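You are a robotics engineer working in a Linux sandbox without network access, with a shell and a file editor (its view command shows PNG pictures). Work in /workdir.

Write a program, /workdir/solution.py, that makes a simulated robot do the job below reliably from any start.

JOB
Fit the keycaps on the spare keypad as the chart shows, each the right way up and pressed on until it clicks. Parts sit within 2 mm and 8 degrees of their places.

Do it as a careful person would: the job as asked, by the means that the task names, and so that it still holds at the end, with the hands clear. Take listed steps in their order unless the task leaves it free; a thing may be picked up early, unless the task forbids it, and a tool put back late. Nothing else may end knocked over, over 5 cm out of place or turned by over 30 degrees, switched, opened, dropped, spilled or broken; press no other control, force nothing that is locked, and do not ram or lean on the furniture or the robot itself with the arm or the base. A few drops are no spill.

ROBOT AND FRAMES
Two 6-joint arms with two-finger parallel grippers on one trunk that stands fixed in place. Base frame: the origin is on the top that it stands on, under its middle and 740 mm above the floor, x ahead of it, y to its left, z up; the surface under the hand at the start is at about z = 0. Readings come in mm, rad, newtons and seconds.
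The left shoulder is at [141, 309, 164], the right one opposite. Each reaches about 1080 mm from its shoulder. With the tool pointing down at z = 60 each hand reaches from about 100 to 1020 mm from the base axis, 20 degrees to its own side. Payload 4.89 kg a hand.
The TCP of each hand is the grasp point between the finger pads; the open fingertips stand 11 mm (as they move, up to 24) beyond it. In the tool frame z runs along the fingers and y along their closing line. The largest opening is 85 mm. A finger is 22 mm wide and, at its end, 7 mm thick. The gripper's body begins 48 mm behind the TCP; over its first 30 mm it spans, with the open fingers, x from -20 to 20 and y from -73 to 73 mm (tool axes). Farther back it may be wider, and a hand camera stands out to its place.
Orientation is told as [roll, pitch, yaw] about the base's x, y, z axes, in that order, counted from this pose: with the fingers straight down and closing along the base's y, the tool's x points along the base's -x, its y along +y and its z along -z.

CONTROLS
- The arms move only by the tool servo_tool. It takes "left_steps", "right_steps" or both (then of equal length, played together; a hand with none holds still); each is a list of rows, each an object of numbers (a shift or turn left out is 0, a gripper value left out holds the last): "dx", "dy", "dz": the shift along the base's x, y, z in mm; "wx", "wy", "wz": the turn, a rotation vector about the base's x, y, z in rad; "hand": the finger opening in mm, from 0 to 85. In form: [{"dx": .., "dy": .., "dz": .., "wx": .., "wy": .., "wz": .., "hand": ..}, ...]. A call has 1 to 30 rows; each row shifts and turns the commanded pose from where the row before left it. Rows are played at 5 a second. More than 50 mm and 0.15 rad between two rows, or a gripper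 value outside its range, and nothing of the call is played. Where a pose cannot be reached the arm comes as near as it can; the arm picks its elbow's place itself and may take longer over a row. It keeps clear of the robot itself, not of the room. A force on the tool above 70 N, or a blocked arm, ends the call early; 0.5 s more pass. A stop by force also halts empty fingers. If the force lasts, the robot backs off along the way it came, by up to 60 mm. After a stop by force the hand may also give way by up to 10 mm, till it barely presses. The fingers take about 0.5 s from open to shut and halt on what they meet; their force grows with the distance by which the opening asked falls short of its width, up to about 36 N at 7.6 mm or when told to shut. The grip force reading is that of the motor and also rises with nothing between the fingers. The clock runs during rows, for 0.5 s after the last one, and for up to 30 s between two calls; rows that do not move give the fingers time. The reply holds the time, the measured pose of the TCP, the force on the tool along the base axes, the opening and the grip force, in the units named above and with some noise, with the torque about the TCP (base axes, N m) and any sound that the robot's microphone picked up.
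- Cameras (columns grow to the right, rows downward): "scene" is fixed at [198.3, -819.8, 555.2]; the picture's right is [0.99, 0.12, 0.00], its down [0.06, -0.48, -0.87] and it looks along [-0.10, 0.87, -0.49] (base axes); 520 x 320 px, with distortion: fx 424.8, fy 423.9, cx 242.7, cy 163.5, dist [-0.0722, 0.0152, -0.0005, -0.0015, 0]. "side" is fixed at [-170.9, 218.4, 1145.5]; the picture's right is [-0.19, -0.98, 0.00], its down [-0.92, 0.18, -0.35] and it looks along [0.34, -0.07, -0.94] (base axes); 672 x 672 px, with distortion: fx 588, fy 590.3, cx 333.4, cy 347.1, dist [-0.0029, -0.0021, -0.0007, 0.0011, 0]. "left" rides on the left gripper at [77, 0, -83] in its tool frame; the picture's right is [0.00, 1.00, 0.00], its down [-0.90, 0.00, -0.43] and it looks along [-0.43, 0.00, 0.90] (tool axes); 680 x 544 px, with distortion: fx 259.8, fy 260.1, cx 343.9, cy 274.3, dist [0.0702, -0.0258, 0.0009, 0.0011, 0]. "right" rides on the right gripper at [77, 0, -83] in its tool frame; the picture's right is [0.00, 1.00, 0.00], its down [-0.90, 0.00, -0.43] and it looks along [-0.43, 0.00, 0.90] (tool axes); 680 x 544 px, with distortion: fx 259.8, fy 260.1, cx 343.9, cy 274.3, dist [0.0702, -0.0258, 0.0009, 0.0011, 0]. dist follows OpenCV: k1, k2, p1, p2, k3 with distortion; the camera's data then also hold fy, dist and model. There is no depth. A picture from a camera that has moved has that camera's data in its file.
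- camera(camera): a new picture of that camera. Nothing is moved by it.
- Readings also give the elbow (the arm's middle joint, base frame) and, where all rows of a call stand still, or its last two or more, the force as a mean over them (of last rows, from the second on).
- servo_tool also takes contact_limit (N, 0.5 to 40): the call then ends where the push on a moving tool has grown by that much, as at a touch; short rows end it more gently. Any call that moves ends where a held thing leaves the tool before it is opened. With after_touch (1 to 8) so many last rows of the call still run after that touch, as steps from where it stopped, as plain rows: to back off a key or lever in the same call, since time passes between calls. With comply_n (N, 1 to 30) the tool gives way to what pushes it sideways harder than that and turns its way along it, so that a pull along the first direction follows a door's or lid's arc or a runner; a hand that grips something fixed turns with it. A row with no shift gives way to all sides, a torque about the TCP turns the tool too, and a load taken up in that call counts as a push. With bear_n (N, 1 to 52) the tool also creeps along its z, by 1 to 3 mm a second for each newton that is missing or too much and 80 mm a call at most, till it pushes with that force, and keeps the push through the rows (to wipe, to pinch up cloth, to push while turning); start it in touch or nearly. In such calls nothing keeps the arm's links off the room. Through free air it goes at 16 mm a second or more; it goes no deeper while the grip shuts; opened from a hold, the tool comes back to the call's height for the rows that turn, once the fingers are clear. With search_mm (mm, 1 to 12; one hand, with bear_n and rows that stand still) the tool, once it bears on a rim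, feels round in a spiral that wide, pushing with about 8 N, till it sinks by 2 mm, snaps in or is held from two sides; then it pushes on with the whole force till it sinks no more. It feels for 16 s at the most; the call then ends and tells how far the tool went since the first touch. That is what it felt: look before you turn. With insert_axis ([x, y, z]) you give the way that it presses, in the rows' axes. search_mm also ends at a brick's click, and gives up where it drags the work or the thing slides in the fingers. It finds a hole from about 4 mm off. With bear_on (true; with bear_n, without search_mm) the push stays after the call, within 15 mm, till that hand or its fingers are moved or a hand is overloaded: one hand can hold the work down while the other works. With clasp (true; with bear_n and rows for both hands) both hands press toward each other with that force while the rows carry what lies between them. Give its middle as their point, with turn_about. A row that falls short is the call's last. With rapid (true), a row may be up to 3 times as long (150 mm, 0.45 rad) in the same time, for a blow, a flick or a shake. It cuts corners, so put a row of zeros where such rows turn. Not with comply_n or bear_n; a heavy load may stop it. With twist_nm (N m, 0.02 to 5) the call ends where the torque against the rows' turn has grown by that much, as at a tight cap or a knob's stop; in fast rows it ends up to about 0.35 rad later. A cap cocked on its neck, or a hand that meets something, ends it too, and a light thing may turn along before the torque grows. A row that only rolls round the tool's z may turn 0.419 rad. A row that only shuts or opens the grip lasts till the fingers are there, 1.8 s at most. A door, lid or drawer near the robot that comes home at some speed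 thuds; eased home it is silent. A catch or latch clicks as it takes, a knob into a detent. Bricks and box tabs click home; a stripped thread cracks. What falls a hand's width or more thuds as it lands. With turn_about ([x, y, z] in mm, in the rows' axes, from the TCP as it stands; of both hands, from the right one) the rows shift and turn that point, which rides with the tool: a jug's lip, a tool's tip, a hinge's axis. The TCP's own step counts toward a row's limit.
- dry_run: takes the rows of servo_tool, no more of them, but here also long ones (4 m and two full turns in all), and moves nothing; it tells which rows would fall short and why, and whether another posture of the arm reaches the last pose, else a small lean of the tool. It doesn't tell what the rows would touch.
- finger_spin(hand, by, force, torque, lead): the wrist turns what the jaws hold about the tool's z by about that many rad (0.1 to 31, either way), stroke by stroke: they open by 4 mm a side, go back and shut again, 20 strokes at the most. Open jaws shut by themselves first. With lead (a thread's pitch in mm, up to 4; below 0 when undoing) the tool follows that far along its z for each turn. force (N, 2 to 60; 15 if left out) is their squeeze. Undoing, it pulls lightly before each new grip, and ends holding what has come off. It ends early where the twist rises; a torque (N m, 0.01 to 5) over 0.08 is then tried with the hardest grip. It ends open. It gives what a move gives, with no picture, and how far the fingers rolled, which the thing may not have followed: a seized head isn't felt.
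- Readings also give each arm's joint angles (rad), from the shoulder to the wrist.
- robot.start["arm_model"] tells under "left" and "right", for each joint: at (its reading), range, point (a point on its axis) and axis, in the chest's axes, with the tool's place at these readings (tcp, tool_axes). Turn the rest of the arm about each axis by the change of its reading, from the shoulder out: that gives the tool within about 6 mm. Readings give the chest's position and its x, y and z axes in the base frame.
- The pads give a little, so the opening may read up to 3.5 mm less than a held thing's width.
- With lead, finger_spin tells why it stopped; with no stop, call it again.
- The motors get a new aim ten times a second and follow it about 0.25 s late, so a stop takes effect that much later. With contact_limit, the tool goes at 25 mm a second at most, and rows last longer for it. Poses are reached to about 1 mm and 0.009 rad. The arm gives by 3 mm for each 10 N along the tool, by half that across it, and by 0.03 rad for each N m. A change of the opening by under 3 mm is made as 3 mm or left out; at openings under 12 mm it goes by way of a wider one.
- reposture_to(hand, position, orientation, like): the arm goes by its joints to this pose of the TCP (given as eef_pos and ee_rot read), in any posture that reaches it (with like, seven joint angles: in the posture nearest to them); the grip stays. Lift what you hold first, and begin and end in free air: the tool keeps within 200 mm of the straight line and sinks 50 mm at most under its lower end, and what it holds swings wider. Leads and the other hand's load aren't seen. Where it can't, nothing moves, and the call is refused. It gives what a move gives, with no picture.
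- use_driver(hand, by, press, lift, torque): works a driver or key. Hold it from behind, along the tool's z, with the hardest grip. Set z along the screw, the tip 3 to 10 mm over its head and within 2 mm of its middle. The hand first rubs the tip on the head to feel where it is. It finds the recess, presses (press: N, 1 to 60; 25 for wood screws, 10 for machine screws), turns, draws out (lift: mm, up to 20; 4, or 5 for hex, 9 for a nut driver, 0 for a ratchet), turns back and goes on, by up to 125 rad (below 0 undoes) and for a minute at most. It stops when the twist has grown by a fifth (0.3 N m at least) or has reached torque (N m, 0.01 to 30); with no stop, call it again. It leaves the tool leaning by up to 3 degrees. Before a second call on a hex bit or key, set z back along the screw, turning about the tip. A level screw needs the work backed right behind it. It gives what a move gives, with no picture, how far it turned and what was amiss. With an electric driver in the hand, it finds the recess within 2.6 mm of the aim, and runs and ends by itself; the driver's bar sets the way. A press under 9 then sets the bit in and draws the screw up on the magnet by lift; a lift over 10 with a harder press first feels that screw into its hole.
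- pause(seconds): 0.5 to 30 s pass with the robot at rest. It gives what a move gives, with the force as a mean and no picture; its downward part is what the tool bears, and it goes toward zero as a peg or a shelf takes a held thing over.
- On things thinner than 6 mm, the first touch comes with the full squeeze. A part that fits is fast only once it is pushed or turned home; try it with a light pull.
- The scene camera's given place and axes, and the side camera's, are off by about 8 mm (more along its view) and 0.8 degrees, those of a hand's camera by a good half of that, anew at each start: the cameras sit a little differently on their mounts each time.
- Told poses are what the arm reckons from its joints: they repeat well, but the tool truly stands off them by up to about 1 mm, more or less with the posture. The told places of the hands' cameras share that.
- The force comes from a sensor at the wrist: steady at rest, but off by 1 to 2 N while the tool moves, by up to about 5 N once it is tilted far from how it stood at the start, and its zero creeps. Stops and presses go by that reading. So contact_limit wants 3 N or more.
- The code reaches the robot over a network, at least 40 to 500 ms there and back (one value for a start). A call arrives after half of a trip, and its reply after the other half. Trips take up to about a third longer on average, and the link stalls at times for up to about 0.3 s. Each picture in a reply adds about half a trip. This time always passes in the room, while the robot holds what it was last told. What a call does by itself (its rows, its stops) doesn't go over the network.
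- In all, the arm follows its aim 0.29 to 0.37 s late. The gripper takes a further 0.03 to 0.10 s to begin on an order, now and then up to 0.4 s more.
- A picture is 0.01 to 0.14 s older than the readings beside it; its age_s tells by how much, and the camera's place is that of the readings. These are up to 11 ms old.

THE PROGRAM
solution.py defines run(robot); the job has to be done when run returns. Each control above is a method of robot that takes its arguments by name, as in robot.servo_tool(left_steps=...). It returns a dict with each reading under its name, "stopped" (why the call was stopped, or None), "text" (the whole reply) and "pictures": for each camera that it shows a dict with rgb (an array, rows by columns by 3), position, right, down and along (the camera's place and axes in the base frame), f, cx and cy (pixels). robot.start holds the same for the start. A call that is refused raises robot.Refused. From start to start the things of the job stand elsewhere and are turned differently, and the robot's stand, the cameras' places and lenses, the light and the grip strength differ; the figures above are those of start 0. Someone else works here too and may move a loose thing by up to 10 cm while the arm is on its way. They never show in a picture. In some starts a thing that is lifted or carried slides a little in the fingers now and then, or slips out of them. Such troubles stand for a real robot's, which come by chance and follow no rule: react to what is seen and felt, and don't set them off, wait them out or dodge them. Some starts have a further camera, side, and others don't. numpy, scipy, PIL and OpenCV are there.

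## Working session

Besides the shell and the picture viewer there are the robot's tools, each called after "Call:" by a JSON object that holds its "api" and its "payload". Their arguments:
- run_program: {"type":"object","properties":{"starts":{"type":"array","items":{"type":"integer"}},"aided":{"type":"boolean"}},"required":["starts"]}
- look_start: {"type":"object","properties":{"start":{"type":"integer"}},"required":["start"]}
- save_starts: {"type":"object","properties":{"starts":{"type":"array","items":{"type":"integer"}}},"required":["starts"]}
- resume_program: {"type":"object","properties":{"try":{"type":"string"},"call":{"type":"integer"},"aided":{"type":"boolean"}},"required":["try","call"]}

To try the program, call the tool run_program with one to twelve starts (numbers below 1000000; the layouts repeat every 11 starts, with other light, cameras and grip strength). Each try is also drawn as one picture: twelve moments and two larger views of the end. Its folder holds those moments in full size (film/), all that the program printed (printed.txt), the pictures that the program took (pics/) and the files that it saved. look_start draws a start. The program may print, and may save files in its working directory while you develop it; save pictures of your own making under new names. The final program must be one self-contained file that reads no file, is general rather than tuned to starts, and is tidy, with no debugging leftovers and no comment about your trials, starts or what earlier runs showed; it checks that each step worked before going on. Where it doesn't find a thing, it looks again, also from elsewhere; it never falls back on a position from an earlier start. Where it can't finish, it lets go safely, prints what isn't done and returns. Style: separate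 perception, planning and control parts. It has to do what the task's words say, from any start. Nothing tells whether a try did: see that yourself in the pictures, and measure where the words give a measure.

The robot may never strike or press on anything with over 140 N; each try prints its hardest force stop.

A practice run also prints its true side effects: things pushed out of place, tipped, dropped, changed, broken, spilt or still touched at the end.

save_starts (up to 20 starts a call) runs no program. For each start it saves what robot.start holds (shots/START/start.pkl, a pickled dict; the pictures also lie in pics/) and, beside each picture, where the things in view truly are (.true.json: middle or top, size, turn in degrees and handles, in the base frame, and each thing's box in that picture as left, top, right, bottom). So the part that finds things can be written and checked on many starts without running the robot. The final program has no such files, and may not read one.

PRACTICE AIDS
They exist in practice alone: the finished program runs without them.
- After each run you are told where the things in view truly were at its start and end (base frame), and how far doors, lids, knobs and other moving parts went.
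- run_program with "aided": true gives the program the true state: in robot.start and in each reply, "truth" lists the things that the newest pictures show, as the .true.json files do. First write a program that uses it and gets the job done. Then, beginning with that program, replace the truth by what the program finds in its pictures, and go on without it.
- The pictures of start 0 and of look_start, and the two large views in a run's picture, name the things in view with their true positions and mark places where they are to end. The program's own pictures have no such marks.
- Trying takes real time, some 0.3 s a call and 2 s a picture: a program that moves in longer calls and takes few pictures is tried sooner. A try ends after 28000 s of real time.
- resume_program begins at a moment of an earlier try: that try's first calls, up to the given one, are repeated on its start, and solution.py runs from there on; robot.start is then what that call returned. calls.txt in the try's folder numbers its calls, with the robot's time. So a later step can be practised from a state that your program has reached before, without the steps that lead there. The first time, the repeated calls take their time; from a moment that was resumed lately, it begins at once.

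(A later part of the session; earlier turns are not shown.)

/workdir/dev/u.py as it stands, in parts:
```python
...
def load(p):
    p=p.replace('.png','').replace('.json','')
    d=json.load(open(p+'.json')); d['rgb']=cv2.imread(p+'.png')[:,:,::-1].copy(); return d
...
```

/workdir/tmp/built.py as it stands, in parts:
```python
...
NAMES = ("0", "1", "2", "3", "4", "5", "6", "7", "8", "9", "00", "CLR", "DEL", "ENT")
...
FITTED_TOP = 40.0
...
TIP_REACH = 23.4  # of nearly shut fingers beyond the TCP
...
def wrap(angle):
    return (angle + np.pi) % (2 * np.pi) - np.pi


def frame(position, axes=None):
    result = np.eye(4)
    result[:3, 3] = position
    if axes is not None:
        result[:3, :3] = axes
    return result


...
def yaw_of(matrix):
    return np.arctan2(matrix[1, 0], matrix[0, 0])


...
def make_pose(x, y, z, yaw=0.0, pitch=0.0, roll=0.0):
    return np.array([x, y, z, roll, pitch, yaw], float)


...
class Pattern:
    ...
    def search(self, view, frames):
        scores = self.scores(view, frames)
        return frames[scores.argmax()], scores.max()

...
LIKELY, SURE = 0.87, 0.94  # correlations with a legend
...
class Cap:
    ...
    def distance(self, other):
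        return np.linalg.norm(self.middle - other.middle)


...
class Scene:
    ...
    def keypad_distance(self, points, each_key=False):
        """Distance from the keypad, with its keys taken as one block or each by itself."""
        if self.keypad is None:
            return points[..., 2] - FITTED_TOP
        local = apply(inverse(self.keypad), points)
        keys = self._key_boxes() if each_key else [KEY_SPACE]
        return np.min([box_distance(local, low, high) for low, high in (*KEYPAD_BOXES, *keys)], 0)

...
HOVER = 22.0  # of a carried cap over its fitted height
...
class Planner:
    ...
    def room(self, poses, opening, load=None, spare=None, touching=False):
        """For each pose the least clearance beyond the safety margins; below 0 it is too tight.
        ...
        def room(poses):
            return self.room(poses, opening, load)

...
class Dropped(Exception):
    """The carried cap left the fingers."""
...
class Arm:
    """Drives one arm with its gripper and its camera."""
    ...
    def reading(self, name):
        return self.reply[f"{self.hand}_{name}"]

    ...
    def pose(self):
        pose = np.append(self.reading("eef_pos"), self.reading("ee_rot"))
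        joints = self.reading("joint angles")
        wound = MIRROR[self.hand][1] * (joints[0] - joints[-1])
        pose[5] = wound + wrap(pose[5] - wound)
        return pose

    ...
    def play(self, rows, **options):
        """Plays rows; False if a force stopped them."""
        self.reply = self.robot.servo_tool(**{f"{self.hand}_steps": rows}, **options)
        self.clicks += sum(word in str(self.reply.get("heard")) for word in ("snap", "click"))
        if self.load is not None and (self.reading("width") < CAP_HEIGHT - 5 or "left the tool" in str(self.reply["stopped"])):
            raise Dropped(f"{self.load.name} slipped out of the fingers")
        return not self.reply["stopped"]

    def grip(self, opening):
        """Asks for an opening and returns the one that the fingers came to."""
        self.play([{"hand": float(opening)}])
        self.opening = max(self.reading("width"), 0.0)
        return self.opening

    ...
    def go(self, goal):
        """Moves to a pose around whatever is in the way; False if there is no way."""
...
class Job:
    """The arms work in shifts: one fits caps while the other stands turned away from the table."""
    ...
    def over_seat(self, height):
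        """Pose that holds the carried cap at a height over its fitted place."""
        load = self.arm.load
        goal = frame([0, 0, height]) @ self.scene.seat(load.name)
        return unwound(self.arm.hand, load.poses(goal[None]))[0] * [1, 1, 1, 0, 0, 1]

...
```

```bash
cd /workdir; cat > dev/wrap.py <<'EOF'


# ======== practice only: tracing and deliberate drops ========
import pickle as _pickle, time as _time, traceback as _tb
_ST = {"job": None, "n": 0}
def trace(*words):
    np.set_printoptions(precision=1, suppress=True, linewidth=200)
    job = _ST["job"]
    with open("trace.txt", "a") as file:
        print("%4d %s" % (_ST["n"], job.arm.hand[0] if job else ""), *words, file=file)
def _cap(c):
    return "None" if c is None else "%s(%.2f) %s tilt %d" % (c.name, c.score, c.middle, np.degrees(np.arccos(np.clip(c.frame[2, 2], -1, 1))))
def _wrap(cls, name, after):
    inner = getattr(cls, name)
    def outer(self, *a, **k):
        try:
            r = inner(self, *a, **k)
        except (Dropped, Blocked, Failure) as e:
            if not getattr(e, "told", 0):
                e.told = 1
                trace("!!", type(e).__name__, "in", name, e, self.arm.pose)
            raise
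        after(self, r, *a, **k)
        return r
    setattr(cls, name, outer)
_wrap(Job, "take", lambda s, r, c, g: trace("take" if r else "TAKE FAILED", _cap(c), "rpy", np.degrees(g.pose[3:]), "direct" if g.direct else "INDIRECT", round(g.awkwardness), "w", round(s.arm.opening, 1), round(g.width, 1), "" if r else s.last_stop))
_wrap(Job, "set_down", lambda s, r: trace("SET DOWN", _cap(s.scene.loose[-1]), "rpy", np.degrees(s.arm.pose[3:])))
def _exam(s, r, g, reach):
    trace("EXAMINE", g.name, g.middle, reach, "->", _cap(r))
    _pickle.dump((s.scene, s.arm.hand, s.arm.mount, s.arm.pose), open("scene_%04d.pkl" % _ST["n"], "wb")) if 0 else None
    _pickle.dump(dict(keypad=s.scene.keypad, chart=s.scene.chart, cells=s.scene.cells, fitted=s.scene.fitted, loose=[(c.name, c.frame, c.score) for c in s.scene.loose],
                      failed=s.scene.failed_grasps, hand=s.arm.hand, mount=s.arm.mount, pose=s.arm.pose, guess=(g.name, g.middle, reach)), open("scene_%04d.pkl" % _ST["n"], "wb"))
_wrap(Job, "examine", _exam)
_wrap(Job, "search_table", lambda s, r, n: trace("SEARCHED table", n, s.scene.last_places[n], [_cap(c) for c in s.scene.loose if c.name == n]))
_wrap(Job, "survey", lambda s, r: trace("survey unseen", sorted(s.scene.unseen)))
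_wrap(Job, "look_closely", lambda s, r, c: r is not None and r.score > SURE and r.name == c.name or trace("LOOK", _cap(c), "->", _cap(r)))
_wrap(Job, "move_over", lambda s, r, g: r is not None or trace("NO WAY over", len(g)))
_wrap(Job, "check_hold", lambda s, r: trace("hold" if r else "SLID", _ST.get("match")))
_wrap(Job, "insert", lambda s, r: r or trace("NOT INSERTED"))
_wrap(Job, "press", lambda s, r, n: trace("press" if n in s.scene.fitted else "PRESS FAILED", n, _ST.pop("push", None)))
_wrap(Job, "inspect", lambda s, r: trace("inspect" if r else "INSPECT FAILED", sorted(s.scene.missing), "worst", min(_ST.get("sits", [0]))))
_wrap(Job, "change_arms", lambda s, r: trace("change arms; missing", sorted(s.scene.missing), "unseen", sorted(s.scene.unseen)))
_wrap(Job, "calibrate", lambda s, r, f: trace("cal", s.arm.keypad[:2, 3], np.degrees(yaw_of(s.arm.keypad)).round(1)))
_wrap(Job, "fit", lambda s, r: None)
_wrap(Job, "handle", lambda s, r, c: None)
_match = match_cap
def match_cap(view, expected, reach):
    seen = _match(view, expected, reach)
    _ST["match"] = (round(float(seen.score), 2), round(float(seen.distance(expected)), 1))
    if reach == 2: _ST.setdefault("sits", []).append(_ST["match"])
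    return seen
_push = Arm.push
def _push2(self, force):
    z = self.pose[2] - FITTED_TOP - TIP_REACH
    _push(self, force)
    _ST.setdefault("push", []).append((round(float(z), 1), float(self.reading("contact_force")[2]), self.reply.get("heard")))
Arm.push = _push2
_play = Arm.play
def _play2(self, rows, **o):
    try:
        return _play(self, rows, **o)
    finally:
        if self.reply.get("stopped"): _ST["job"].last_stop = (self.reply["stopped"][:60], self.pose[:3].round(1).tolist())
Arm.play = _play2
class _Count:
    def __init__(self, robot): self._r = robot
    def __getattr__(self, k):
        v = getattr(self._r, k)
        if k in ("servo_tool", "camera", "dry_run", "pause"):
            def f(*a, **kw):
                _ST["n"] += 1
                return v(*a, **kw)
            return f
        return v
_init = Job.__init__
def _init2(self, robot):
    _init(self, robot); _ST["job"] = self; self.last_stop = None
    self.rng = np.random.default_rng(int(abs(robot.start["pictures"]["left"]["cx"]) * 1000))
    self.to_drop = dict(zip(self.rng.permutation(NAMES), DROPS))
Job.__init__ = _init2
_fit = Job.fit
def _fit2(self):
    arm, scene, rng = self.arm, self.scene, self.rng
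    action = self.to_drop.pop(arm.load.name, None)
    if action is None: return _fit(self)
    name = arm.load.name
    for _ in range(80):
        if action == "K":
            p = scene.keypad[:2, 3] + rng.uniform(-58, 58, 2)
            goal = make_pose(*p, 80, arm.pose[5] + rng.uniform(-.7, .7) if rng.random() < .5 else np.round(arm.pose[5] / np.pi * 2) * np.pi / 2)
        elif action == "P":
            goal = arm.pose + rng.uniform(0.1, 1) * (self.over_seat(HOVER) - arm.pose); p = goal[:2]
        else:
            p = arm.pose[:2] + rng.normal(size=2) * 70
            if scene.keypad_distance(np.r_[p, 7][None])[0] < 10: continue
            goal = make_pose(*p, rng.uniform(80, 110), arm.pose[5], rng.choice([.6, .8]), rng.choice([0, 0, .3]))
        if arm.planner.room(goal, 40, arm.load)[0] > 3 and arm.go(goal): break
    load, arm.load = arm.load, None
    v = rng.normal(size=2) * rng.choice([0, 7])
    if arm.planner.room(goal + np.r_[3 * v, 0, 0, 0, 0], 40)[0] < 3: v *= 0
    arm.play([{"dx": v[0], "dy": v[1]}, {"dx": v[0], "dy": v[1], "hand": arm.opening + 14}, {"dx": v[0], "dy": v[1]}, {}])
    arm.grip(0); arm.load = load
    trace("DELIBERATE DROP", action, name, arm.pose[:3])
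    e = Dropped("deliberate"); e.told = 1
    raise e
Job.fit = _fit2
_run = run
def run(robot):
    _run(_Count(robot))
    trace("end", _ST["job"].arm.reply["clock"], "missing", sorted(_ST["job"].scene.missing))
EOF
cat > dev/build.sh <<'EOF'
#!/bin/bash
# usage: build.sh DROPS   (practice build)  |  build.sh --final
cd /workdir
if [ "$1" == "--final" ]; then cat src/*.py > solution.py; else (cat src/*.py; echo; echo "DROPS = \"$1\""; cat dev/wrap.py) > solution.py; fi
python -c "import ast;ast.parse(open('solution.py').read())"
EOF
chmod +x dev/build.sh
cat > dev/tr.py <<'EOF'
import sys,re,glob
for run in sorted(glob.glob('/workdir/runs/'+sys.argv[1]+'*')):
    try: L=open(run+'/trace.txt').read().strip().split('\n')
    except: continue
    holds=[eval(l[l.index('('):]) for l in L if l[7:].startswith('hold')]
    press=[eval(l[l.index('['):]) for l in L if l[7:].startswith('press ') and '[' in l]
    print('==',run.split('/')[-1],'hold',holds and (min(h[0] for h in holds),max(h[1] for h in holds)),'touch',press and (min(p[0][0] for p in press),max(p[0][0] for p in press)),'Fmax',press and max(p[-1][1] for p in press))
    for l in L:
        if re.search(r'[A-Z]{4,}|!!',l) or l[7:].startswith(('end','inspect')) or (len(sys.argv)>2): print(l[:210])
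EOF
dev/build.sh KTP; python -m pyflakes tmp/built.py 2>&1 | head; awk 'length>130' src/*.py | grep -v '^[A-Za-z0-9+/=]*$'
```

```text
python3.13: No module named pyflakes
BOX_EDGES = np.array([pair for pair in itertools.combinations(range(8), 2) if np.abs(np.subtract(*CORNERS[list(pair)])).sum() == 1])
```

Call:
{"api": "run_program", "payload": {"starts": [55,56,57,58,59,60]}}

```text
start 55: the program ran to its end; ended at 1483 s after 996 calls; force stops 0; side effects: none; picture: runs/016_start55/film.png
truly, at the start (base frame, mm): seven keycap middle [26.0, -231.0, 7.0], turned -1.0 degrees; eight keycap middle [-2.0, 303.0, 7.0], turned 102.0 degrees; nine keycap middle [87.0, -132.0, 7.0], turned -67.0 degrees; four keycap middle [186.0, 197.0, 7.0], turned 109.0 degrees; five keycap middle [139.0, -181.0, 7.0], turned -116.0 degrees; six keycap middle [30.0, 154.0, 7.0], turned 24.0 degrees; one keycap middle [218.0, 266.0, 7.0], turned 125.0 degrees; two keycap middle [67.0, -309.0, 7.0], turned 55.0 degrees; three keycap middle [82.0, 201.0, 7.0], turned -124.0 degrees; clear keycap middle [243.0, 98.0, 7.0], turned 63.0 degrees; delete keycap middle [68.0, -252.0, 7.0], turned 99.0 degrees; double zero keycap middle [130.0, -235.0, 7.0], turned 112.0 degrees; zero keycap middle [345.0, 274.0, 7.0], turned -27.0 degrees; enter keycap middle [234.0, -254.0, 7.0], turned -150.0 degrees; keypad chart middle [449.0, -80.0, 133.0], turned -105.0 degrees
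truly, at the end (base frame, mm): seven keycap middle [206.0, 29.0, 33.0], turned -90.0 degrees; eight keycap middle [206.0, 5.0, 33.0], turned -90.0 degrees; nine keycap middle [206.0, -21.0, 33.0], turned -90.0 degrees; four keycap middle [181.0, 30.0, 33.0], turned -91.0 degrees; five keycap middle [181.0, 5.0, 33.0], turned -90.0 degrees; six keycap middle [181.0, -20.0, 33.0], turned -91.0 degrees; one keycap middle [156.0, 29.0, 33.0], turned -90.0 degrees; two keycap middle [156.0, 5.0, 33.0], turned -90.0 degrees; three keycap middle [156.0, -20.0, 33.0], turned -90.0 degrees; clear keycap middle [206.0, -46.0, 33.0], turned -89.0 degrees; delete keycap middle [181.0, -45.0, 33.0], turned -90.0 degrees; double zero keycap middle [131.0, -20.0, 33.0], turned -91.0 degrees; zero keycap middle [131.0, 17.0, 33.0], turned -91.0 degrees; enter keycap middle [143.0, -45.0, 33.0], turned -90.0 degrees; keypad chart middle [449.0, -80.0, 133.0], turned -105.0 degrees
All keycaps are fitted.

start 56: the program ran to its end; ended at 838 s after 457 calls; force stops 0; side effects: none; picture: runs/016_start56/film.png
truly, at the start (base frame, mm): seven keycap middle [12.0, -116.0, 7.0], turned -94.0 degrees; eight keycap middle [142.0, 193.0, 7.0], turned -28.0 degrees; nine keycap middle [124.0, -192.0, 7.0], turned 55.0 degrees; four keycap middle [281.0, 199.0, 7.0], turned -46.0 degrees; five keycap middle [167.0, -249.0, 7.0], turned 145.0 degrees; six keycap middle [56.0, 107.0, 7.0], turned -149.0 degrees; one keycap middle [170.0, 263.0, 7.0], turned 141.0 degrees; two keycap middle [83.0, -259.0, 7.0], turned -153.0 degrees; three keycap middle [-28.0, 74.0, 7.0], turned 124.0 degrees; clear keycap middle [292.0, 44.0, 7.0], turned 79.0 degrees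; delete keycap middle [200.0, -204.0, 7.0], turned 179.0 degrees; double zero keycap middle [138.0, -147.0, 7.0], turned 32.0 degrees; zero keycap middle [233.0, 148.0, 7.0], turned 144.0 degrees; enter keycap middle [343.0, -253.0, 7.0], turned 46.0 degrees; keypad chart middle [461.0, 57.0, 133.0], turned -98.0 degrees
truly, at the end (base frame, mm): seven keycap middle [12.0, -116.0, 7.0], turned -94.0 degrees; eight keycap middle [142.0, 193.0, 7.0], turned -28.0 degrees; nine keycap middle [196.0, -10.0, 36.0], turned 11.0 degrees; four keycap middle [281.0, 199.0, 7.0], turned -46.0 degrees; five keycap middle [167.0, -249.0, 7.0], turned 145.0 degrees; six keycap middle [97.0, 51.0, 33.0], turned -93.0 degrees; one keycap middle [170.0, 263.0, 7.0], turned 141.0 degrees; two keycap middle [83.0, -259.0, 7.0], turned -153.0 degrees; three keycap middle [-28.0, 74.0, 7.0], turned 124.0 degrees; clear keycap middle [206.0, -46.0, 33.0], turned -89.0 degrees; delete keycap middle [200.0, -204.0, 7.0], turned 179.0 degrees; double zero keycap middle [131.0, -21.0, 33.0], turned -89.0 degrees; zero keycap middle [131.0, 17.0, 33.0], turned -90.0 degrees; enter keycap middle [143.0, -45.0, 33.0], turned -90.0 degrees
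Not fitted: 1, 2, 3, 4, 5, 6, 7, 8, 9, DEL.

start 57: the program ran to its end; ended at 1692 s after 911 calls; force stops 0; side effects: none; picture: runs/016_start57/film.png
truly, at the start (base frame, mm): seven keycap middle [6.0, -298.0, 7.0], turned -78.0 degrees; eight keycap middle [99.0, 90.0, 7.0], turned 177.0 degrees; nine keycap middle [85.0, -194.0, 7.0], turned -67.0 degrees; four keycap middle [250.0, 192.0, 7.0], turned -104.0 degrees; five keycap middle [165.0, -331.0, 7.0], turned -130.0 degrees; six keycap middle [70.0, -110.0, 7.0], turned 143.0 degrees; one keycap middle [88.0, 173.0, 7.0], turned 60.0 degrees; two keycap middle [175.0, -428.0, 7.0], turned 61.0 degrees; three keycap middle [107.0, 240.0, 7.0], turned -52.0 degrees; clear keycap middle [101.0, 39.0, 7.0], turned -12.0 degrees; delete keycap middle [115.0, -269.0, 7.0], turned -26.0 degrees; double zero keycap middle [-5.0, -148.0, 7.0], turned -79.0 degrees; zero keycap middle [192.0, 124.0, 7.0], turned 137.0 degrees; enter keycap middle [197.0, -258.0, 7.0], turned 28.0 degrees; keypad chart middle [350.0, -175.0, 133.0], turned -84.0 degrees
truly, at the end (base frame, mm): seven keycap middle [206.0, -70.0, 33.0], turned -90.0 degrees; eight keycap middle [206.0, -95.0, 33.0], turned -90.0 degrees; nine keycap middle [242.0, -149.0, 10.0], turned 180.0 degrees; four keycap middle [181.0, -71.0, 33.0], turned -90.0 degrees; five keycap middle [181.0, -96.0, 33.0], turned -90.0 degrees; six keycap middle [181.0, -120.0, 33.0], turned -90.0 degrees; one keycap middle [156.0, -70.0, 33.0], turned -91.0 degrees; two keycap middle [156.0, -96.0, 33.0], turned -91.0 degrees; three keycap middle [156.0, -121.0, 33.0], turned -90.0 degrees; clear keycap middle [206.0, -146.0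, 33.0], turned -90.0 degrees; delete keycap middle [181.0, -146.0, 33.0], turned -89.0 degrees; double zero keycap middle [131.0, -120.0, 33.0], turned -90.0 degrees; zero keycap middle [131.0, -83.0, 33.0], turned -90.0 degrees; enter keycap middle [143.0, -146.0, 33.0], turned -90.0 degrees
Not fitted: 9.

start 58: the program ran to its end; ended at 1444 s after 1012 calls; force stops 0; side effects: none; picture: runs/016_start58/film.png
truly, at the start (base frame, mm): seven keycap middle [14.0, -269.0, 7.0], turned 150.0 degrees; eight keycap middle [176.0, 262.0, 7.0], turned 110.0 degrees; nine keycap middle [98.0, -85.0, 7.0], turned 3.0 degrees; four keycap middle [245.0, 262.0, 7.0], turned -72.0 degrees; five keycap middle [276.0, -351.0, 7.0], turned -74.0 degrees; six keycap middle [84.0, 140.0, 7.0], turned -41.0 degrees; one keycap middle [48.0, 244.0, 7.0], turned 126.0 degrees; two keycap middle [-32.0, -210.0, 7.0], turned 96.0 degrees; three keycap middle [10.0, 307.0, 7.0], turned 99.0 degrees; clear keycap middle [37.0, 77.0, 7.0], turned -52.0 degrees; delete keycap middle [143.0, -223.0, 7.0], turned -87.0 degrees; double zero keycap middle [86.0, -185.0, 7.0], turned -76.0 degrees; zero keycap middle [283.0, 152.0, 7.0], turned -16.0 degrees; enter keycap middle [191.0, -281.0, 7.0], turned -171.0 degrees; keypad chart middle [449.0, 44.0, 133.0], turned -87.0 degrees
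truly, at the end (base frame, mm): seven keycap middle [206.0, 30.0, 33.0], turned -90.0 degrees; eight keycap middle [206.0, 5.0, 33.0], turned -89.0 degrees; nine keycap middle [206.0, -20.0, 33.0], turned -90.0 degrees; four keycap middle [181.0, 29.0, 33.0], turned -90.0 degrees; five keycap middle [181.0, 5.0, 33.0], turned -91.0 degrees; six keycap middle [181.0, -21.0, 33.0], turned -89.0 degrees; one keycap middle [156.0, 30.0, 33.0], turned -90.0 degrees; two keycap middle [156.0, 5.0, 33.0], turned -90.0 degrees; three keycap middle [156.0, -21.0, 33.0], turned -90.0 degrees; clear keycap middle [206.0, -45.0, 33.0], turned -89.0 degrees; delete keycap middle [181.0, -45.0, 33.0], turned -90.0 degrees; double zero keycap middle [131.0, -21.0, 33.0], turned -89.0 degrees; zero keycap middle [131.0, 17.0, 33.0], turned -90.0 degrees; enter keycap middle [143.0, -45.0, 33.0], turned -90.0 degrees; keypad chart middle [449.0, 44.0, 133.0], turned -87.0 degrees
All keycaps are fitted.

start 59: the program ran to its end; ended at 1873 s after 1222 calls; force stops 0; side effects: none; picture: runs/016_start59/film.png
truly, at the start (base frame, mm): seven keycap middle [57.0, -77.0, 7.0], turned -7.0 degrees; eight keycap middle [102.0, 181.0, 7.0], turned -101.0 degrees; nine keycap middle [188.0, -163.0, 7.0], turned -37.0 degrees; four keycap middle [206.0, 224.0, 7.0], turned -81.0 degrees; five keycap middle [168.0, -315.0, 7.0], turned 170.0 degrees; six keycap middle [9.0, 74.0, 7.0], turned 64.0 degrees; one keycap middle [170.0, 266.0, 7.0], turned -114.0 degrees; two keycap middle [48.0, -216.0, 7.0], turned 124.0 degrees; three keycap middle [-1.0, 125.0, 7.0], turned 122.0 degrees; clear keycap middle [73.0, 71.0, 7.0], turned -31.0 degrees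; delete keycap middle [248.0, -267.0, 7.0], turned -68.0 degrees; double zero keycap middle [73.0, -123.0, 7.0], turned 141.0 degrees; zero keycap middle [196.0, 126.0, 7.0], turned -110.0 degrees; enter keycap middle [299.0, -206.0, 7.0], turned 176.0 degrees; keypad chart middle [434.0, 31.0, 133.0], turned -93.0 degrees
truly, at the end (base frame, mm): seven keycap middle [206.0, 29.0, 33.0], turned -89.0 degrees; eight keycap middle [206.0, 5.0, 33.0], turned -90.0 degrees; nine keycap middle [206.0, -21.0, 33.0], turned -90.0 degrees; four keycap middle [181.0, 29.0, 33.0], turned -90.0 degrees; five keycap middle [181.0, 5.0, 33.0], turned -91.0 degrees; six keycap middle [181.0, -20.0, 33.0], turned -90.0 degrees; one keycap middle [156.0, 29.0, 33.0], turned -90.0 degrees; two keycap middle [156.0, 4.0, 33.0], turned -90.0 degrees; three keycap middle [156.0, -21.0, 33.0], turned -90.0 degrees; clear keycap middle [206.0, -46.0, 33.0], turned -90.0 degrees; delete keycap middle [181.0, -45.0, 33.0], turned -90.0 degrees; double zero keycap middle [131.0, -20.0, 33.0], turned -90.0 degrees; zero keycap middle [131.0, 17.0, 33.0], turned -90.0 degrees; enter keycap middle [143.0, -45.0, 33.0], turned -90.0 degrees; keypad chart middle [443.0, 30.0, 133.0], turned -91.0 degrees
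All keycaps are fitted.

start 60: the program ran to its end; ended at 1612 s after 1260 calls; force stops 0; side effects: none; picture: runs/016_start60/film.png
truly, at the start (base frame, mm): seven keycap middle [16.0, -220.0, 7.0], turned -88.0 degrees; eight keycap middle [85.0, 306.0, 7.0], turned 147.0 degrees; nine keycap middle [72.0, -1.0, 7.0], turned 178.0 degrees; four keycap middle [261.0, 288.0, 7.0], turned 116.0 degrees; five keycap middle [212.0, -248.0, 7.0], turned -36.0 degrees; six keycap middle [11.0, 152.0, 7.0], turned -51.0 degrees; one keycap middle [323.0, 281.0, 7.0], turned -29.0 degrees; two keycap middle [31.0, -313.0, 7.0], turned -110.0 degrees; three keycap middle [99.0, 266.0, 7.0], turned -11.0 degrees; clear keycap middle [164.0, 203.0, 7.0], turned 23.0 degrees; delete keycap middle [61.0, -113.0, 7.0], turned 143.0 degrees; double zero keycap middle [157.0, -131.0, 7.0], turned 48.0 degrees; zero keycap middle [116.0, 123.0, 7.0], turned -63.0 degrees; enter keycap middle [282.0, -133.0, 7.0], turned -138.0 degrees; keypad chart middle [454.0, 23.0, 133.0], turned -99.0 degrees
truly, at the end (base frame, mm): seven keycap middle [206.0, 30.0, 33.0], turned -90.0 degrees; eight keycap middle [206.0, 4.0, 33.0], turned -89.0 degrees; nine keycap middle [206.0, -20.0, 33.0], turned -89.0 degrees; four keycap middle [181.0, 29.0, 33.0], turned -90.0 degrees; five keycap middle [181.0, 5.0, 33.0], turned -91.0 degrees; six keycap middle [181.0, -21.0, 33.0], turned -90.0 degrees; one keycap middle [156.0, 29.0, 33.0], turned -90.0 degrees; two keycap middle [156.0, 5.0, 33.0], turned -92.0 degrees; three keycap middle [156.0, -21.0, 33.0], turned -90.0 degrees; clear keycap middle [206.0, -46.0, 33.0], turned -90.0 degrees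; delete keycap middle [181.0, -46.0, 33.0], turned -90.0 degrees; double zero keycap middle [131.0, -21.0, 33.0], turned -90.0 degrees; zero keycap middle [131.0, 17.0, 33.0], turned -90.0 degrees; enter keycap middle [143.0, -45.0, 33.0], turned -90.0 degrees; keypad chart middle [454.0, 23.0, 133.0], turned -99.0 degrees
All keycaps are fitted.
```

```bash
cd /workdir; python dev/tr.py 016
```

```text
== 016_start55 hold (0.96, 1.1) touch (1.0, 1.7) Fmax 23.3
 127 l DELIBERATE DROP K 9 [127.2 -12.3  79.9]
 144 l EXAMINE 9 [162.1  -0.1  38. ] (85, 85, 12) -> 9(1.00) [142.7  -7.2  36.7] tilt 61
 156 l EXAMINE 9 [142.7  -7.2  36.7] (15, 15, 6) -> 9(1.00) [143.3  -6.9  36.9] tilt 59
 167 l take 9(1.00) [143.3  -6.9  36.9] tilt 59 rpy [ 24.8 -18.3 104.3] INDIRECT 300 w 20.4 23.9 
 175 l SET DOWN 9(1.00) [280. -30.  10.] tilt 90 rpy [-6.2  8.5 79.5]
 225 l DELIBERATE DROP T 4 [244.2 121.1  98.9]
 243 l EXAMINE 4 [213.3 106.8   7. ] (15, 15, 6) -> 4(1.00) [214.4 106.2   7. ] tilt 179
 243 l SEARCHED table 4 [244.2 121.1  98.9] ['4(1.00) [214.4 106.2   7. ] tilt 179']
 261 l DELIBERATE DROP P 6 [91.  82.6 80.8]
 286 l EXAMINE 6 [162.1  -0.1  38. ] (85, 85, 12) -> None
 305 l EXAMINE 6 [108.4 183.1  10. ] (15, 15, 6) -> 6(1.00) [108.3 182.8  10. ] tilt 90
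 305 l SEARCHED table 6 [91.  82.6 80.8] ['6(1.00) [108.3 182.8  10. ] tilt 90']
 483 l take 2(0.99) [  66.8 -309.5    7. ] tilt 0 rpy [   0.   -22.  -125.6] INDIRECT 74 w 19.9 20.0 
 491 l SET DOWN 2(1.00) [ 130. -270.    7.] tilt 0 rpy [  0.3 -22.2 -90.1]
 536 l EXAMINE 9 [280. -30.  10.] (15, 15, 6) -> 9(1.00) [279.3 -29.9  10. ] tilt 90
 547 l take 9(1.00) [279.3 -29.9  10. ] tilt 90 rpy [ -0. -42. -96.] INDIRECT 89 w 19.9 20.0 
 555 l SET DOWN 9(1.00) [310.  30.   7.] tilt 0 rpy [ -0.3  48.2 -90.5]
 567 l EXAMINE 9 [310.  30.   7.] (15, 15, 6) -> 9(1.00) [310.   29.3   7. ] tilt 0
 615 l EXAMINE 6 [108.3 182.8  10. ] (15, 15, 6) -> 6(1.00) [107.9 182.8  10. ] tilt 90
 626 l take 6(1.00) [107.9 182.8  10. ] tilt 90 rpy [   0.   -42.  -168.5] INDIRECT 90 w 19.9 20.0 
 634 l SET DOWN 6(1.00) [160. 150.   7.] tilt 0 rpy [   0.4   47.7 -179.1]
 650 l EXAMINE 6 [160. 150.   7.] (15, 15, 6) -> 6(1.00) [160.9 149.7   7. ] tilt 0
 771 r take 8(0.98) [ -2.2 302.4   7. ] tilt 0 rpy [  0.  -15.  101.9] INDIRECT 55 w 19.9 20.0 
 779 r SET DOWN 8(1.00) [ 40. 240.   7.] tilt 0 rpy [  0.1 -15.1  90. ]
 795 r !! Dropped in fit 8 slipped out of the fingers [ 63.5 206.3  81.7   0.    0.    1.1]
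 801 r SEARCHED table 8 [ 63.5 206.3  81.7] ['8(0.98) [ 53.2 230.6   7. ] tilt 0']
 818 r EXAMINE 8 [ 53.2 230.6   7. ] (15, 15, 6) -> 8(1.00) [ 52.6 230.5   7. ] tilt 0
 863 r EXAMINE 4 [214.4 106.2   7. ] (15, 15, 6) -> 4(1.00) [214.2 105.8   7. ] tilt 180
 874 r take 4(1.00) [214.2 105.8   7. ] tilt 180 rpy [ -0.  -35.  -48.1] INDIRECT 232 w 20.4 20.0 
 882 r SET DOWN 4(1.00) [190. 150.   7.] tilt 180 rpy [ -0.1 -35.2 -89.5]
 894 r EXAMINE 4 [190. 150.   7.] (15, 15, 6) -> 4(1.00) [189.4 150.    7. ] tilt 180
 904 r take 4(1.00) [189.4 150.    7. ] tilt 180 rpy [  0.  -35.  180.5] INDIRECT 232 w 19.9 20.0 
 914 r SET DOWN 4(1.00) [220. 180.  10.] tilt 90 rpy [  0.2  55.1 180.2]
 926 r EXAMINE 4 [220. 180.  10.] (15, 15, 6) -> 4(1.00) [220.2 179.6  10. ] tilt 90
 938 r take 4(1.00) [220.2 179.6  10. ] tilt 90 rpy [  0.  -42.  180.6] INDIRECT 90 w 19.9 20.0 
 946 r SET DOWN 4(1.00) [280. 180.   7.] tilt 0 rpy [ -0.3  47.7 180.3]
 958 r EXAMINE 4 [280. 180.   7.] (15, 15, 6) -> 4(1.00) [280.4 180.4   7. ] tilt 0
 994 r inspect [] worst (0.99, 0.2)
 996 r end 1482.9 missing []
== 016_start56 hold (0.97, 0.8) touch (1.7, 2.0) Fmax 22.8
 164 l DELIBERATE DROP P 6 [103.3  59.2  81. ]
 189 l EXAMINE 6 [162.1  -0.2  38. ] (85, 85, 12) -> None
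 212 l EXAMINE 6 [278.7   0.2  10. ] (15, 15, 6) -> None
 230 l EXAMINE 6 [273.5  90.7  10. ] (15, 15, 6) -> None
 257 l EXAMINE 6 [  96.6 -250.7   10. ] (15, 15, 6) -> None
 285 l EXAMINE 6 [ 279.7 -135.9   10. ] (15, 15, 6) -> None
 290 l SEARCHED table 6 [103.3  59.2  81. ] ['6(0.89) [95.9 44.4  7. ] tilt 0']
 343 l DELIBERATE DROP K 9 [195.5   1.2  79.2]
 360 l EXAMINE 9 [162.1  -0.2  38. ] (85, 85, 12) -> 9(1.00) [196.3 -10.1  36.1] tilt 139
 372 l EXAMINE 9 [196.3 -10.1  36.1] (15, 15, 6) -> 9(1.00) [196.3 -10.5  36. ] tilt 138
 457 r end 837.6 missing ['1', '2', '3', '4', '5', '6', '7', '8', '9', 'DEL']
== 016_start57 hold (0.95, 0.8) touch (1.1, 1.9) Fmax 36.6
 208 l LOOK 1(0.99) [ 87.9 173.    7. ] tilt 0 -> None
 226 l DELIBERATE DROP T 4 [282.5 174.3  85.6]
 250 l EXAMINE 4 [263.4  84.5  10. ] (15, 15, 6) -> 4(1.00) [263.   85.1  10. ] tilt 90
 250 l SEARCHED table 4 [282.5 174.3  85.6] ['4(1.00) [263.   85.1  10. ] tilt 90']
 302 l DELIBERATE DROP K 9 [ 202.7 -106.4   80. ]
 323 l EXAMINE 9 [ 161.8 -100.2   38. ] (85, 85, 12) -> None
 338 l EXAMINE 9 [ 242.4 -149.8   10. ] (15, 15, 6) -> 9(1.00) [ 242.8 -149.3   10. ] tilt 90
 338 l SEARCHED table 9 [ 202.7 -106.4   80. ] ['9(1.00) [ 242.8 -149.3   10. ] tilt 90']
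 385 l take 5(0.98) [ 164.7 -331.9    7. ] tilt 0 rpy [   0.   -15.  -130.8] INDIRECT 55 w 20.1 20.0 
 393 l SET DOWN 5(1.00) [ 190. -330.    7.] tilt 0 rpy [  0.3 -15.3 -89.7]
 435 l take 7(0.99) [   6.3 -299.1    7. ] tilt 0 rpy [  0. -15. -79.] INDIRECT 55 w 20.1 20.0 
 443 l SET DOWN 7(1.00) [  40. -240.    7.] tilt 0 rpy [ -0.3 -14.9 -90.3]
 487 l take 6(0.99) [  70. -111.    7.] tilt 0 rpy [  0.    0.  -36.8] INDIRECT 79 w 20.1 20.0 
 495 l SET DOWN 6(1.00) [  40. -180.    7.] tilt 0 rpy [ 0.3  0.4 -0.2]
 511 l DELIBERATE DROP P 6 [  64.7 -169.2   81.9]
 531 l EXAMINE 6 [   0.7 -260.7   10. ] (15, 15, 6) -> 6(1.00) [   0.3 -260.9   10. ] tilt 90
 531 l SEARCHED table 6 [  64.7 -169.2   81.9] ['6(1.00) [   0.3 -260.9   10. ] tilt 90']
 545 l EXAMINE 6 [   0.3 -260.9   10. ] (15, 15, 6) -> 6(1.00) [   0.3 -261.    10. ] tilt 90
 556 l take 6(1.00) [   0.3 -261.    10. ] tilt 90 rpy [ 0.   0.  -9.4] INDIRECT 190 w 13.9 14.0 
 564 l SET DOWN 6(1.00) [  70. -240.   10.] tilt 90 rpy [  0.    0.2 -90.3]
 585 l EXAMINE 6 [  70. -240.   10.] (15, 15, 6) -> 6(1.00) [  70.2 -239.5   10. ] tilt 90
 596 l take 6(1.00) [  70.2 -239.5   10. ] tilt 90 rpy [ -0.  -42.   -0.5] INDIRECT 89 w 20.1 20.0 
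 608 l SET DOWN 6(1.00) [ 100. -240.    7.] tilt 0 rpy [  -0.2   48.3 -180.5]
 620 l EXAMINE 6 [ 100. -240.    7.] (15, 15, 6) -> 6(1.00) [ 100.2 -240.2    7. ] tilt 0
 740 r take 2(1.00) [ 173.9 -428.5    7. ] tilt 0 rpy [  0.   45.  -29.2] INDIRECT 91 w 20.1 20.0 
 752 r SET DOWN 2(1.00) [160.  90.   7.] tilt 0 rpy [ -0.3  44.7 -90.3]
 799 r EXAMINE 4 [263.   85.1  10. ] (15, 15, 6) -> 4(1.00) [263.5  85.   10. ] tilt 90
 812 r take 4(1.00) [263.5  85.   10. ] tilt 90 rpy [ -0.  -42.  -45.4] INDIRECT 89 w 20.1 20.0 
 822 r SET DOWN 4(1.00) [190. 120.   7.] tilt 0 rpy [ -0.4  48.  -90.4]
 838 r EXAMINE 4 [190. 120.   7.] (15, 15, 6) -> 4(1.00) [190.1 119.7   7. ] tilt 0
 911 r end 1692.0 missing ['9']
== 016_start58 hold (0.95, 1.2) touch (0.7, 1.6) Fmax 37.8
  95 l DELIBERATE DROP P 6 [119.   79.8  81.1]
 116 l EXAMINE 6 [161.   -0.3  38. ] (85, 85, 12) -> None
 137 l EXAMINE 6 [123.8 119.8  10. ] (15, 15, 6) -> 6(1.00) [123.7 119.9  10. ] tilt 90
 137 l SEARCHED table 6 [119.   79.8  81.1] ['6(1.00) [123.7 119.9  10. ] tilt 90']
 376 l DELIBERATE DROP K 9 [194.7   1.8  80.1]
 391 l EXAMINE 9 [161.   -0.3  38. ] (85, 85, 12) -> 9(1.00) [195.5   4.5  44.8] tilt 12
 403 l EXAMINE 9 [195.5   4.5  44.8] (15, 15, 6) -> 9(1.00) [195.6   4.4  44.9] tilt 13
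 414 l take 9(1.00) [195.6   4.4  44.9] tilt 13 rpy [  -5.2    0.  -154.5] INDIRECT 40 w 20.0 20.0 
 422 l SET DOWN 9(1.00) [280.   0.   7.] tilt 0 rpy [  -0.1   12.3 -179.9]
 434 l EXAMINE 9 [280.   0.   7.] (15, 15, 6) -> 9(1.00) [280.1  -0.1   7. ] tilt 0
 481 l take CLR(0.95) [36.2 76.4  7. ] tilt 0 rpy [   0.   -15.  -141.9] INDIRECT 55 w 20.0 20.0 
 489 l SET DOWN CLR(1.00) [ 40. 120.   7.] tilt 0 rpy [  -0.1  -15.3 -180.2]
 538 l EXAMINE 6 [123.7 119.9  10. ] (15, 15, 6) -> 6(1.00) [123.9 120.1  10. ] tilt 90
 549 l take 6(1.00) [123.9 120.1  10. ] tilt 90 rpy [ 0.   0.  78.9] INDIRECT 190 w 20.5 20.0 
 557 l SET DOWN 6(1.00) [100. 120.  10.] tilt 90 rpy [ 0.2 -0.2 -0.3]
 573 l EXAMINE 6 [100. 120.  10.] (15, 15, 6) -> 6(1.00) [100.1 120.3  10. ] tilt 90
 587 l take 6(1.00) [100.1 120.3  10. ] tilt 90 rpy [  0.  -42.   -1.2] INDIRECT 89 w 20.0 20.0 
 595 l SET DOWN 6(1.00) [100. 120.  10.] tilt 90 rpy [  0.1 -42.    0.3]
 611 l EXAMINE 6 [100. 120.  10.] (15, 15, 6) -> 6(1.00) [100.3 119.9  10. ] tilt 90
 623 l take 6(1.00) [100.3 119.9  10. ] tilt 90 rpy [ -0.  -42.   -0.1] INDIRECT 89 w 20.0 20.0 
 631 l SET DOWN 6(1.00) [ 40. 150.   7.] tilt 0 rpy [-0.3 48.2 -0.6]
 647 l EXAMINE 6 [ 40. 150.   7.] (15, 15, 6) -> 6(1.00) [ 39.  150.2   7. ] tilt 0
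 780 r DELIBERATE DROP T 4 [121.6  95.3  91.9]
 800 r EXAMINE 4 [105. 140.  10.] (15, 15, 6) -> 4(1.00) [105.  139.8  10. ] tilt 90
 800 r SEARCHED table 4 [121.6  95.3  91.9] ['4(1.00) [105.  139.8  10. ] tilt 90']
 814 r take 3(0.97) [ 10.3 306.4   7. ] tilt 0 rpy [ -0.  -15.   98.3] INDIRECT 56 w 20.0 20.0 
 822 r SET DOWN 3(1.00) [ 40. 240.   7.] tilt 0 rpy [  0.1 -15.   90.1]
 869 r EXAMINE 4 [105.  139.8  10. ] (15, 15, 6) -> 4(1.00) [105.3 139.8  10. ] tilt 90
 880 r take 4(1.00) [105.3 139.8  10. ] tilt 90 rpy [ 0.   0.  97.4] INDIRECT 190 w 20.0 20.0 
 888 r SET DOWN 4(1.00) [160. 150.  10.] tilt 90 rpy [ 0.1 -0.3 90.3]
 904 r EXAMINE 4 [160. 150.  10.] (15, 15, 6) -> 4(1.00) [159.5 150.1  10. ] tilt 90
 918 r take 4(1.00) [159.5 150.1  10. ] tilt 90 rpy [  0.  -42.  -91.4] INDIRECT 89 w 20.0 20.0 
 926 r SET DOWN 4(1.00) [160. 150.  10.] tilt 90 rpy [  0.  -42.3 -90.1]
 944 r EXAMINE 4 [160. 150.  10.] (15, 15, 6) -> 4(1.00) [159.2 149.4  10. ] tilt 90
 956 r take 4(1.00) [159.2 149.4  10. ] tilt 90 rpy [  0.  -42.  -90.3] INDIRECT 89 w 20.0 20.0 
 964 r SET DOWN 4(1.00) [160. 210.   7.] tilt 0 rpy [  0.3  47.8 -90. ]
 976 r EXAMINE 4 [160. 210.   7.] (15, 15, 6) -> 4(1.00) [160.1 209.4   7. ] tilt 0
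1010 r inspect [] worst (0.99, 0.1)
1012 r end 1444.0 missing []
== 016_start59 hold (0.97, 0.8) touch (1.5, 1.9) Fmax 23.1
 128 l DELIBERATE DROP K 9 [127.5 -12.6  80.2]
 145 l EXAMINE 9 [162.2  -0.3  38. ] (85, 85, 12) -> 9(1.00) [146.4 -20.1  43.8] tilt 61
 157 l EXAMINE 9 [146.4 -20.1  43.8] (15, 15, 6) -> 9(1.00) [146.6 -19.7  44. ] tilt 64
 168 l take 9(1.00) [146.6 -19.7  44. ] tilt 64 rpy [ 0.1 20.  -2.4] INDIRECT 69 w 20.4 20.0 
 178 l SET DOWN 9(1.00) [100. 120.   7.] tilt 0 rpy [ -0.6 -44.1   0.1]
 226 l !! Dropped in take ENT slipped out of the fingers [ 299.1 -206.1   82.     0.     0.    -1.6]
 232 l SEARCHED table ENT [ 299.1 -206.1   82. ] ['ENT(0.99) [ 305.5 -190.1    7. ] tilt 0']
 345 l EXAMINE 9 [100. 120.   7.] (15, 15, 6) -> 9(1.00) [ 99.8 120.6   7. ] tilt 0
 460 l EXAMINE ENT [ 305.1 -190.1    7. ] (15, 15, 6) -> ENT(1.00) [ 304.9 -190.2    7. ] tilt 0
 512 l take 6(0.98) [ 8.3 73.3  7. ] tilt 0 rpy [   0.   -15.  -115.1] INDIRECT 55 w 20.0 20.0 
 520 l SET DOWN 6(1.00) [ 40. 120.   7.] tilt 0 rpy [   0.1  -15.  -180.1]
 542 l DELIBERATE DROP P 6 [155.2   4.2  81.7]
 559 l EXAMINE 6 [162.2  -0.3  38. ] (85, 85, 12) -> 6(1.00) [149.    6.8  46.5] tilt 1
 571 l EXAMINE 6 [149.    6.8  46.5] (15, 15, 6) -> 6(1.00) [149.6   6.9  46.2] tilt 0
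 580 l take 6(1.00) [149.6   6.9  46.2] tilt 0 rpy [  0.6   0.  -53.1] INDIRECT 40 w 20.0 20.0 
 588 l SET DOWN 6(1.00) [100. 120.   7.] tilt 0 rpy [  0.1   0.6 -89.9]
 610 l EXAMINE 6 [100. 120.   7.] (15, 15, 6) -> 6(1.00) [ 99.7 120.1   7. ] tilt 0
 657 l take CLR(0.99) [72.7 70.3  7. ] tilt 0 rpy [-12.   0. -31.] INDIRECT 121 w 20.7 20.0 
 665 l SET DOWN CLR(1.00) [ 70. 120.   7.] tilt 0 rpy [-11.7   0.2 -89.8]
 755 r DELIBERATE DROP T 4 [188.5 323.6  95.8]
 764 r EXAMINE 4 [363.4 232.4  10. ] (15, 15, 6) -> None
 776 r EXAMINE 4 [203.7 265.5  10. ] (15, 15, 6) -> 4(1.00) [203.9 265.3  10. ] tilt 90
 776 r SEARCHED table 4 [188.5 323.6  95.8] ['4(1.00) [203.9 265.3  10. ] tilt 90']
 819 r EXAMINE 4 [203.9 265.3  10. ] (15, 15, 6) -> 4(1.00) [203.8 265.1  10. ] tilt 90
 829 r take 4(1.00) [203.8 265.1  10. ] tilt 90 rpy [ 0.  0. -9.] INDIRECT 190 w 14.1 14.0 
 837 r SET DOWN 4(1.00) [220. 240.  10.] tilt 90 rpy [ 0.5 -0.1  0.2]
 849 r EXAMINE 4 [220. 240.  10.] (15, 15, 6) -> 4(1.00) [220.2 240.4  10. ] tilt 90
 886 r take 4(1.00) [220.2 240.4  10. ] tilt 90 rpy [ -0.    0.  180.8] INDIRECT 190 w 14.1 14.0 
 894 r SET DOWN 4(1.00) [220. 240.  10.] tilt 90 rpy [  0.2  -0.2 179.8]
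 906 r EXAMINE 4 [220. 240.  10.] (15, 15, 6) -> 4(1.00) [220.3 240.   10. ] tilt 90
 939 r take 4(1.00) [220.3 240.   10. ] tilt 90 rpy [-0.   0.   0.3] INDIRECT 190 w 14.1 14.0 
 947 r SET DOWN 4(1.00) [220. 240.  10.] tilt 90 rpy [-0.1  0.3  0.3]
 959 r EXAMINE 4 [220. 240.  10.] (15, 15, 6) -> 4(1.00) [219.7 240.4  10. ] tilt 90
 992 r take 4(1.00) [219.7 240.4  10. ] tilt 90 rpy [ 0.   0.  90.2] INDIRECT 190 w 20.0 20.0 
1000 r SET DOWN 4(1.00) [220. 240.  10.] tilt 90 rpy [ 0.   0.1 90.2]
1012 r EXAMINE 4 [220. 240.  10.] (15, 15, 6) -> 4(1.00) [220.8 238.7  10. ] tilt 90
1040 r take 4(1.00) [220.8 238.7  10. ] tilt 90 rpy [  0.    0.  -88.7] INDIRECT 190 w 20.0 20.0 
1048 r SET DOWN 4(1.00) [220. 240.  10.] tilt 90 rpy [  0.3  -0.3 -89.5]
1060 r EXAMINE 4 [220. 240.  10.] (15, 15, 6) -> 4(1.00) [220.  240.1  10. ] tilt 90
1086 r take 4(1.00) [220.  240.1  10. ] tilt 90 rpy [ 0.   0.  90.4] INDIRECT 190 w 20.0 20.0 
1094 r SET DOWN 4(1.00) [220. 240.  10.] tilt 90 rpy [-0.1  0.1 89.7]
1118 l EXAMINE 4 [220. 240.  10.] (15, 15, 6) -> 4(1.00) [220.2 239.9  10. ] tilt 90
1129 l take 4(1.00) [220.2 239.9  10. ] tilt 90 rpy [  -0.   -15.  -179.5] INDIRECT 205 w 14.1 14.0 
1137 l SET DOWN 4(1.00) [250. 120.  10.] tilt 90 rpy [  0.8 -14.7 -89.6]
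1149 l EXAMINE 4 [250. 120.  10.] (15, 15, 6) -> 4(1.00) [249.7 120.1  10. ] tilt 90
1160 l take 4(1.00) [249.7 120.1  10. ] tilt 90 rpy [  0.  -42.    1.9] INDIRECT 102 w 20.0 20.0 
1168 l SET DOWN 4(1.00) [160. 150.   7.] tilt 0 rpy [ 0.  48.   0.1]
1186 l EXAMINE 4 [160. 150.   7.] (15, 15, 6) -> 4(1.00) [160.  149.3   7. ] tilt 0
1220 l inspect [] worst (0.99, 0.2)
1222 l end 1872.5 missing []
== 016_start60 hold (0.94, 0.8) touch (1.4, 1.9) Fmax 37.5
 190 l DELIBERATE DROP P 6 [74.9 87.2 81.6]
 214 l EXAMINE 6 [59.8 90.6  7. ] (15, 15, 6) -> 6(1.00) [59.7 90.4  7. ] tilt 179
 214 l SEARCHED table 6 [74.9 87.2 81.6] ['6(1.00) [59.7 90.4  7. ] tilt 179']
 356 l take 2(0.98) [  30.7 -312.2    7. ] tilt 0 rpy [   0.   -22.  -110.2] INDIRECT 74 w 19.9 20.0 
 364 l SET DOWN 2(1.00) [  70. -240.    7.] tilt 0 rpy [  0.3 -22.  -90.2]
 407 l take 9(0.98) [71.8 -1.3  7. ] tilt 0 rpy [ 0.  30.  -1.9] INDIRECT 96 w 19.9 20.0 
 417 l SET DOWN 9(1.00) [ 100. -120.    7.] tilt 0 rpy [ 0.1 30.   0.4]
 433 l DELIBERATE DROP K 9 [195.6   2.4  79.8]
 450 l EXAMINE 9 [162.1   0.1  38. ] (85, 85, 12) -> 9(1.00) [197.4  -8.9  37.1] tilt 93
 462 l EXAMINE 9 [197.4  -8.9  37.1] (15, 15, 6) -> 9(1.00) [197.3  -8.9  36.9] tilt 92
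 473 l take 9(1.00) [197.3  -8.9  36.9] tilt 92 rpy [ 2.2  0.  57.4] INDIRECT 203 w 14.0 14.0 
 481 l SET DOWN 9(1.00) [280.   0.  10.] tilt 90 rpy [  0.  -29.2  -0.4]
 495 l EXAMINE 9 [280.   0.  10.] (15, 15, 6) -> 9(1.00) [280.5   0.1  10. ] tilt 90
 510 l take 9(1.00) [280.5   0.1  10. ] tilt 90 rpy [ -0.  -42.   90.9] INDIRECT 89 w 19.9 20.0 
 518 l SET DOWN 9(1.00) [ 280. -120.    7.] tilt 0 rpy [-0.1 47.8 89.5]
 530 l EXAMINE 9 [ 280. -120.    7.] (15, 15, 6) -> 9(1.00) [ 279.9 -120.3    7. ] tilt 0
 654 r DELIBERATE DROP T 4 [269.3 137.   92.4]
 672 r EXAMINE 4 [222.5 109.4   7. ] (15, 15, 6) -> 4(1.00) [223.8 112.3  10. ] tilt 90
 672 r SEARCHED table 4 [269.3 137.   92.4] ['4(1.00) [223.8 112.3  10. ] tilt 90']
 943 r EXAMINE 4 [223.8 112.3  10. ] (15, 15, 6) -> 4(1.00) [223.7 112.4  10. ] tilt 90
 954 r take 4(1.00) [223.7 112.4  10. ] tilt 90 rpy [-0.   0.   5.8] INDIRECT 190 w 14.0 14.0 
 962 r SET DOWN 4(1.00) [250. 150.  10.] tilt 90 rpy [ 0.  -0.2  0.4]
 974 r EXAMINE 4 [250. 150.  10.] (15, 15, 6) -> 4(1.00) [249.8 150.5  10. ] tilt 90
 985 r take 4(1.00) [249.8 150.5  10. ] tilt 90 rpy [  0.  -42.   90.6] INDIRECT 97 w 19.9 20.0 
 993 r SET DOWN 4(1.00) [280.  90.   7.] tilt 0 rpy [-0.1 48.  89.6]
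1005 r EXAMINE 4 [280.  90.   7.] (15, 15, 6) -> 4(1.00) [280.3  90.1   7. ] tilt 0
1055 r EXAMINE 6 [59.7 90.4  7. ] (15, 15, 6) -> 6(1.00) [59.7 90.4  7. ] tilt 180
1067 r take 6(1.00) [59.7 90.4  7. ] tilt 180 rpy [  0.  -35.  229.7] INDIRECT 243 w 19.9 20.0 
1075 r SET DOWN 6(1.00) [ 70. 150.   7.] tilt 180 rpy [  0.2 -34.8 179.7]
1091 r EXAMINE 6 [ 70. 150.   7.] (15, 15, 6) -> 6(1.00) [ 69.9 150.2   7. ] tilt 180
1106 r take 6(1.00) [ 69.9 150.2   7. ] tilt 180 rpy [  0.  -35.  179.2] INDIRECT 232 w 19.9 20.0 
1116 r SET DOWN 6(1.00) [160. 180.  10.] tilt 90 rpy [  0.7  55.  180.6]
1128 r EXAMINE 6 [160. 180.  10.] (15, 15, 6) -> 6(1.00) [160.1 180.4  10. ] tilt 90
1138 r take 6(1.00) [160.1 180.4  10. ] tilt 90 rpy [  0.  -42.  179.8] INDIRECT 89 w 19.9 20.0 
1146 r SET DOWN 6(1.00) [220. 180.   7.] tilt 0 rpy [ -0.2  47.9 179.9]
1158 r EXAMINE 6 [220. 180.   7.] (15, 15, 6) -> 6(1.00) [220.2 180.7   7. ] tilt 0
1213 l take 8(0.98) [ 85.1 306.8   7. ] tilt 0 rpy [   0.    45.  -123.2] INDIRECT 86 w 19.9 20.0 
1221 l SET DOWN 8(1.00) [ 70. 150.   7.] tilt 0 rpy [  -0.5   45.4 -180.3]
1258 l inspect [] worst (0.96, 0.2)
1260 l end 1611.5 missing []
```

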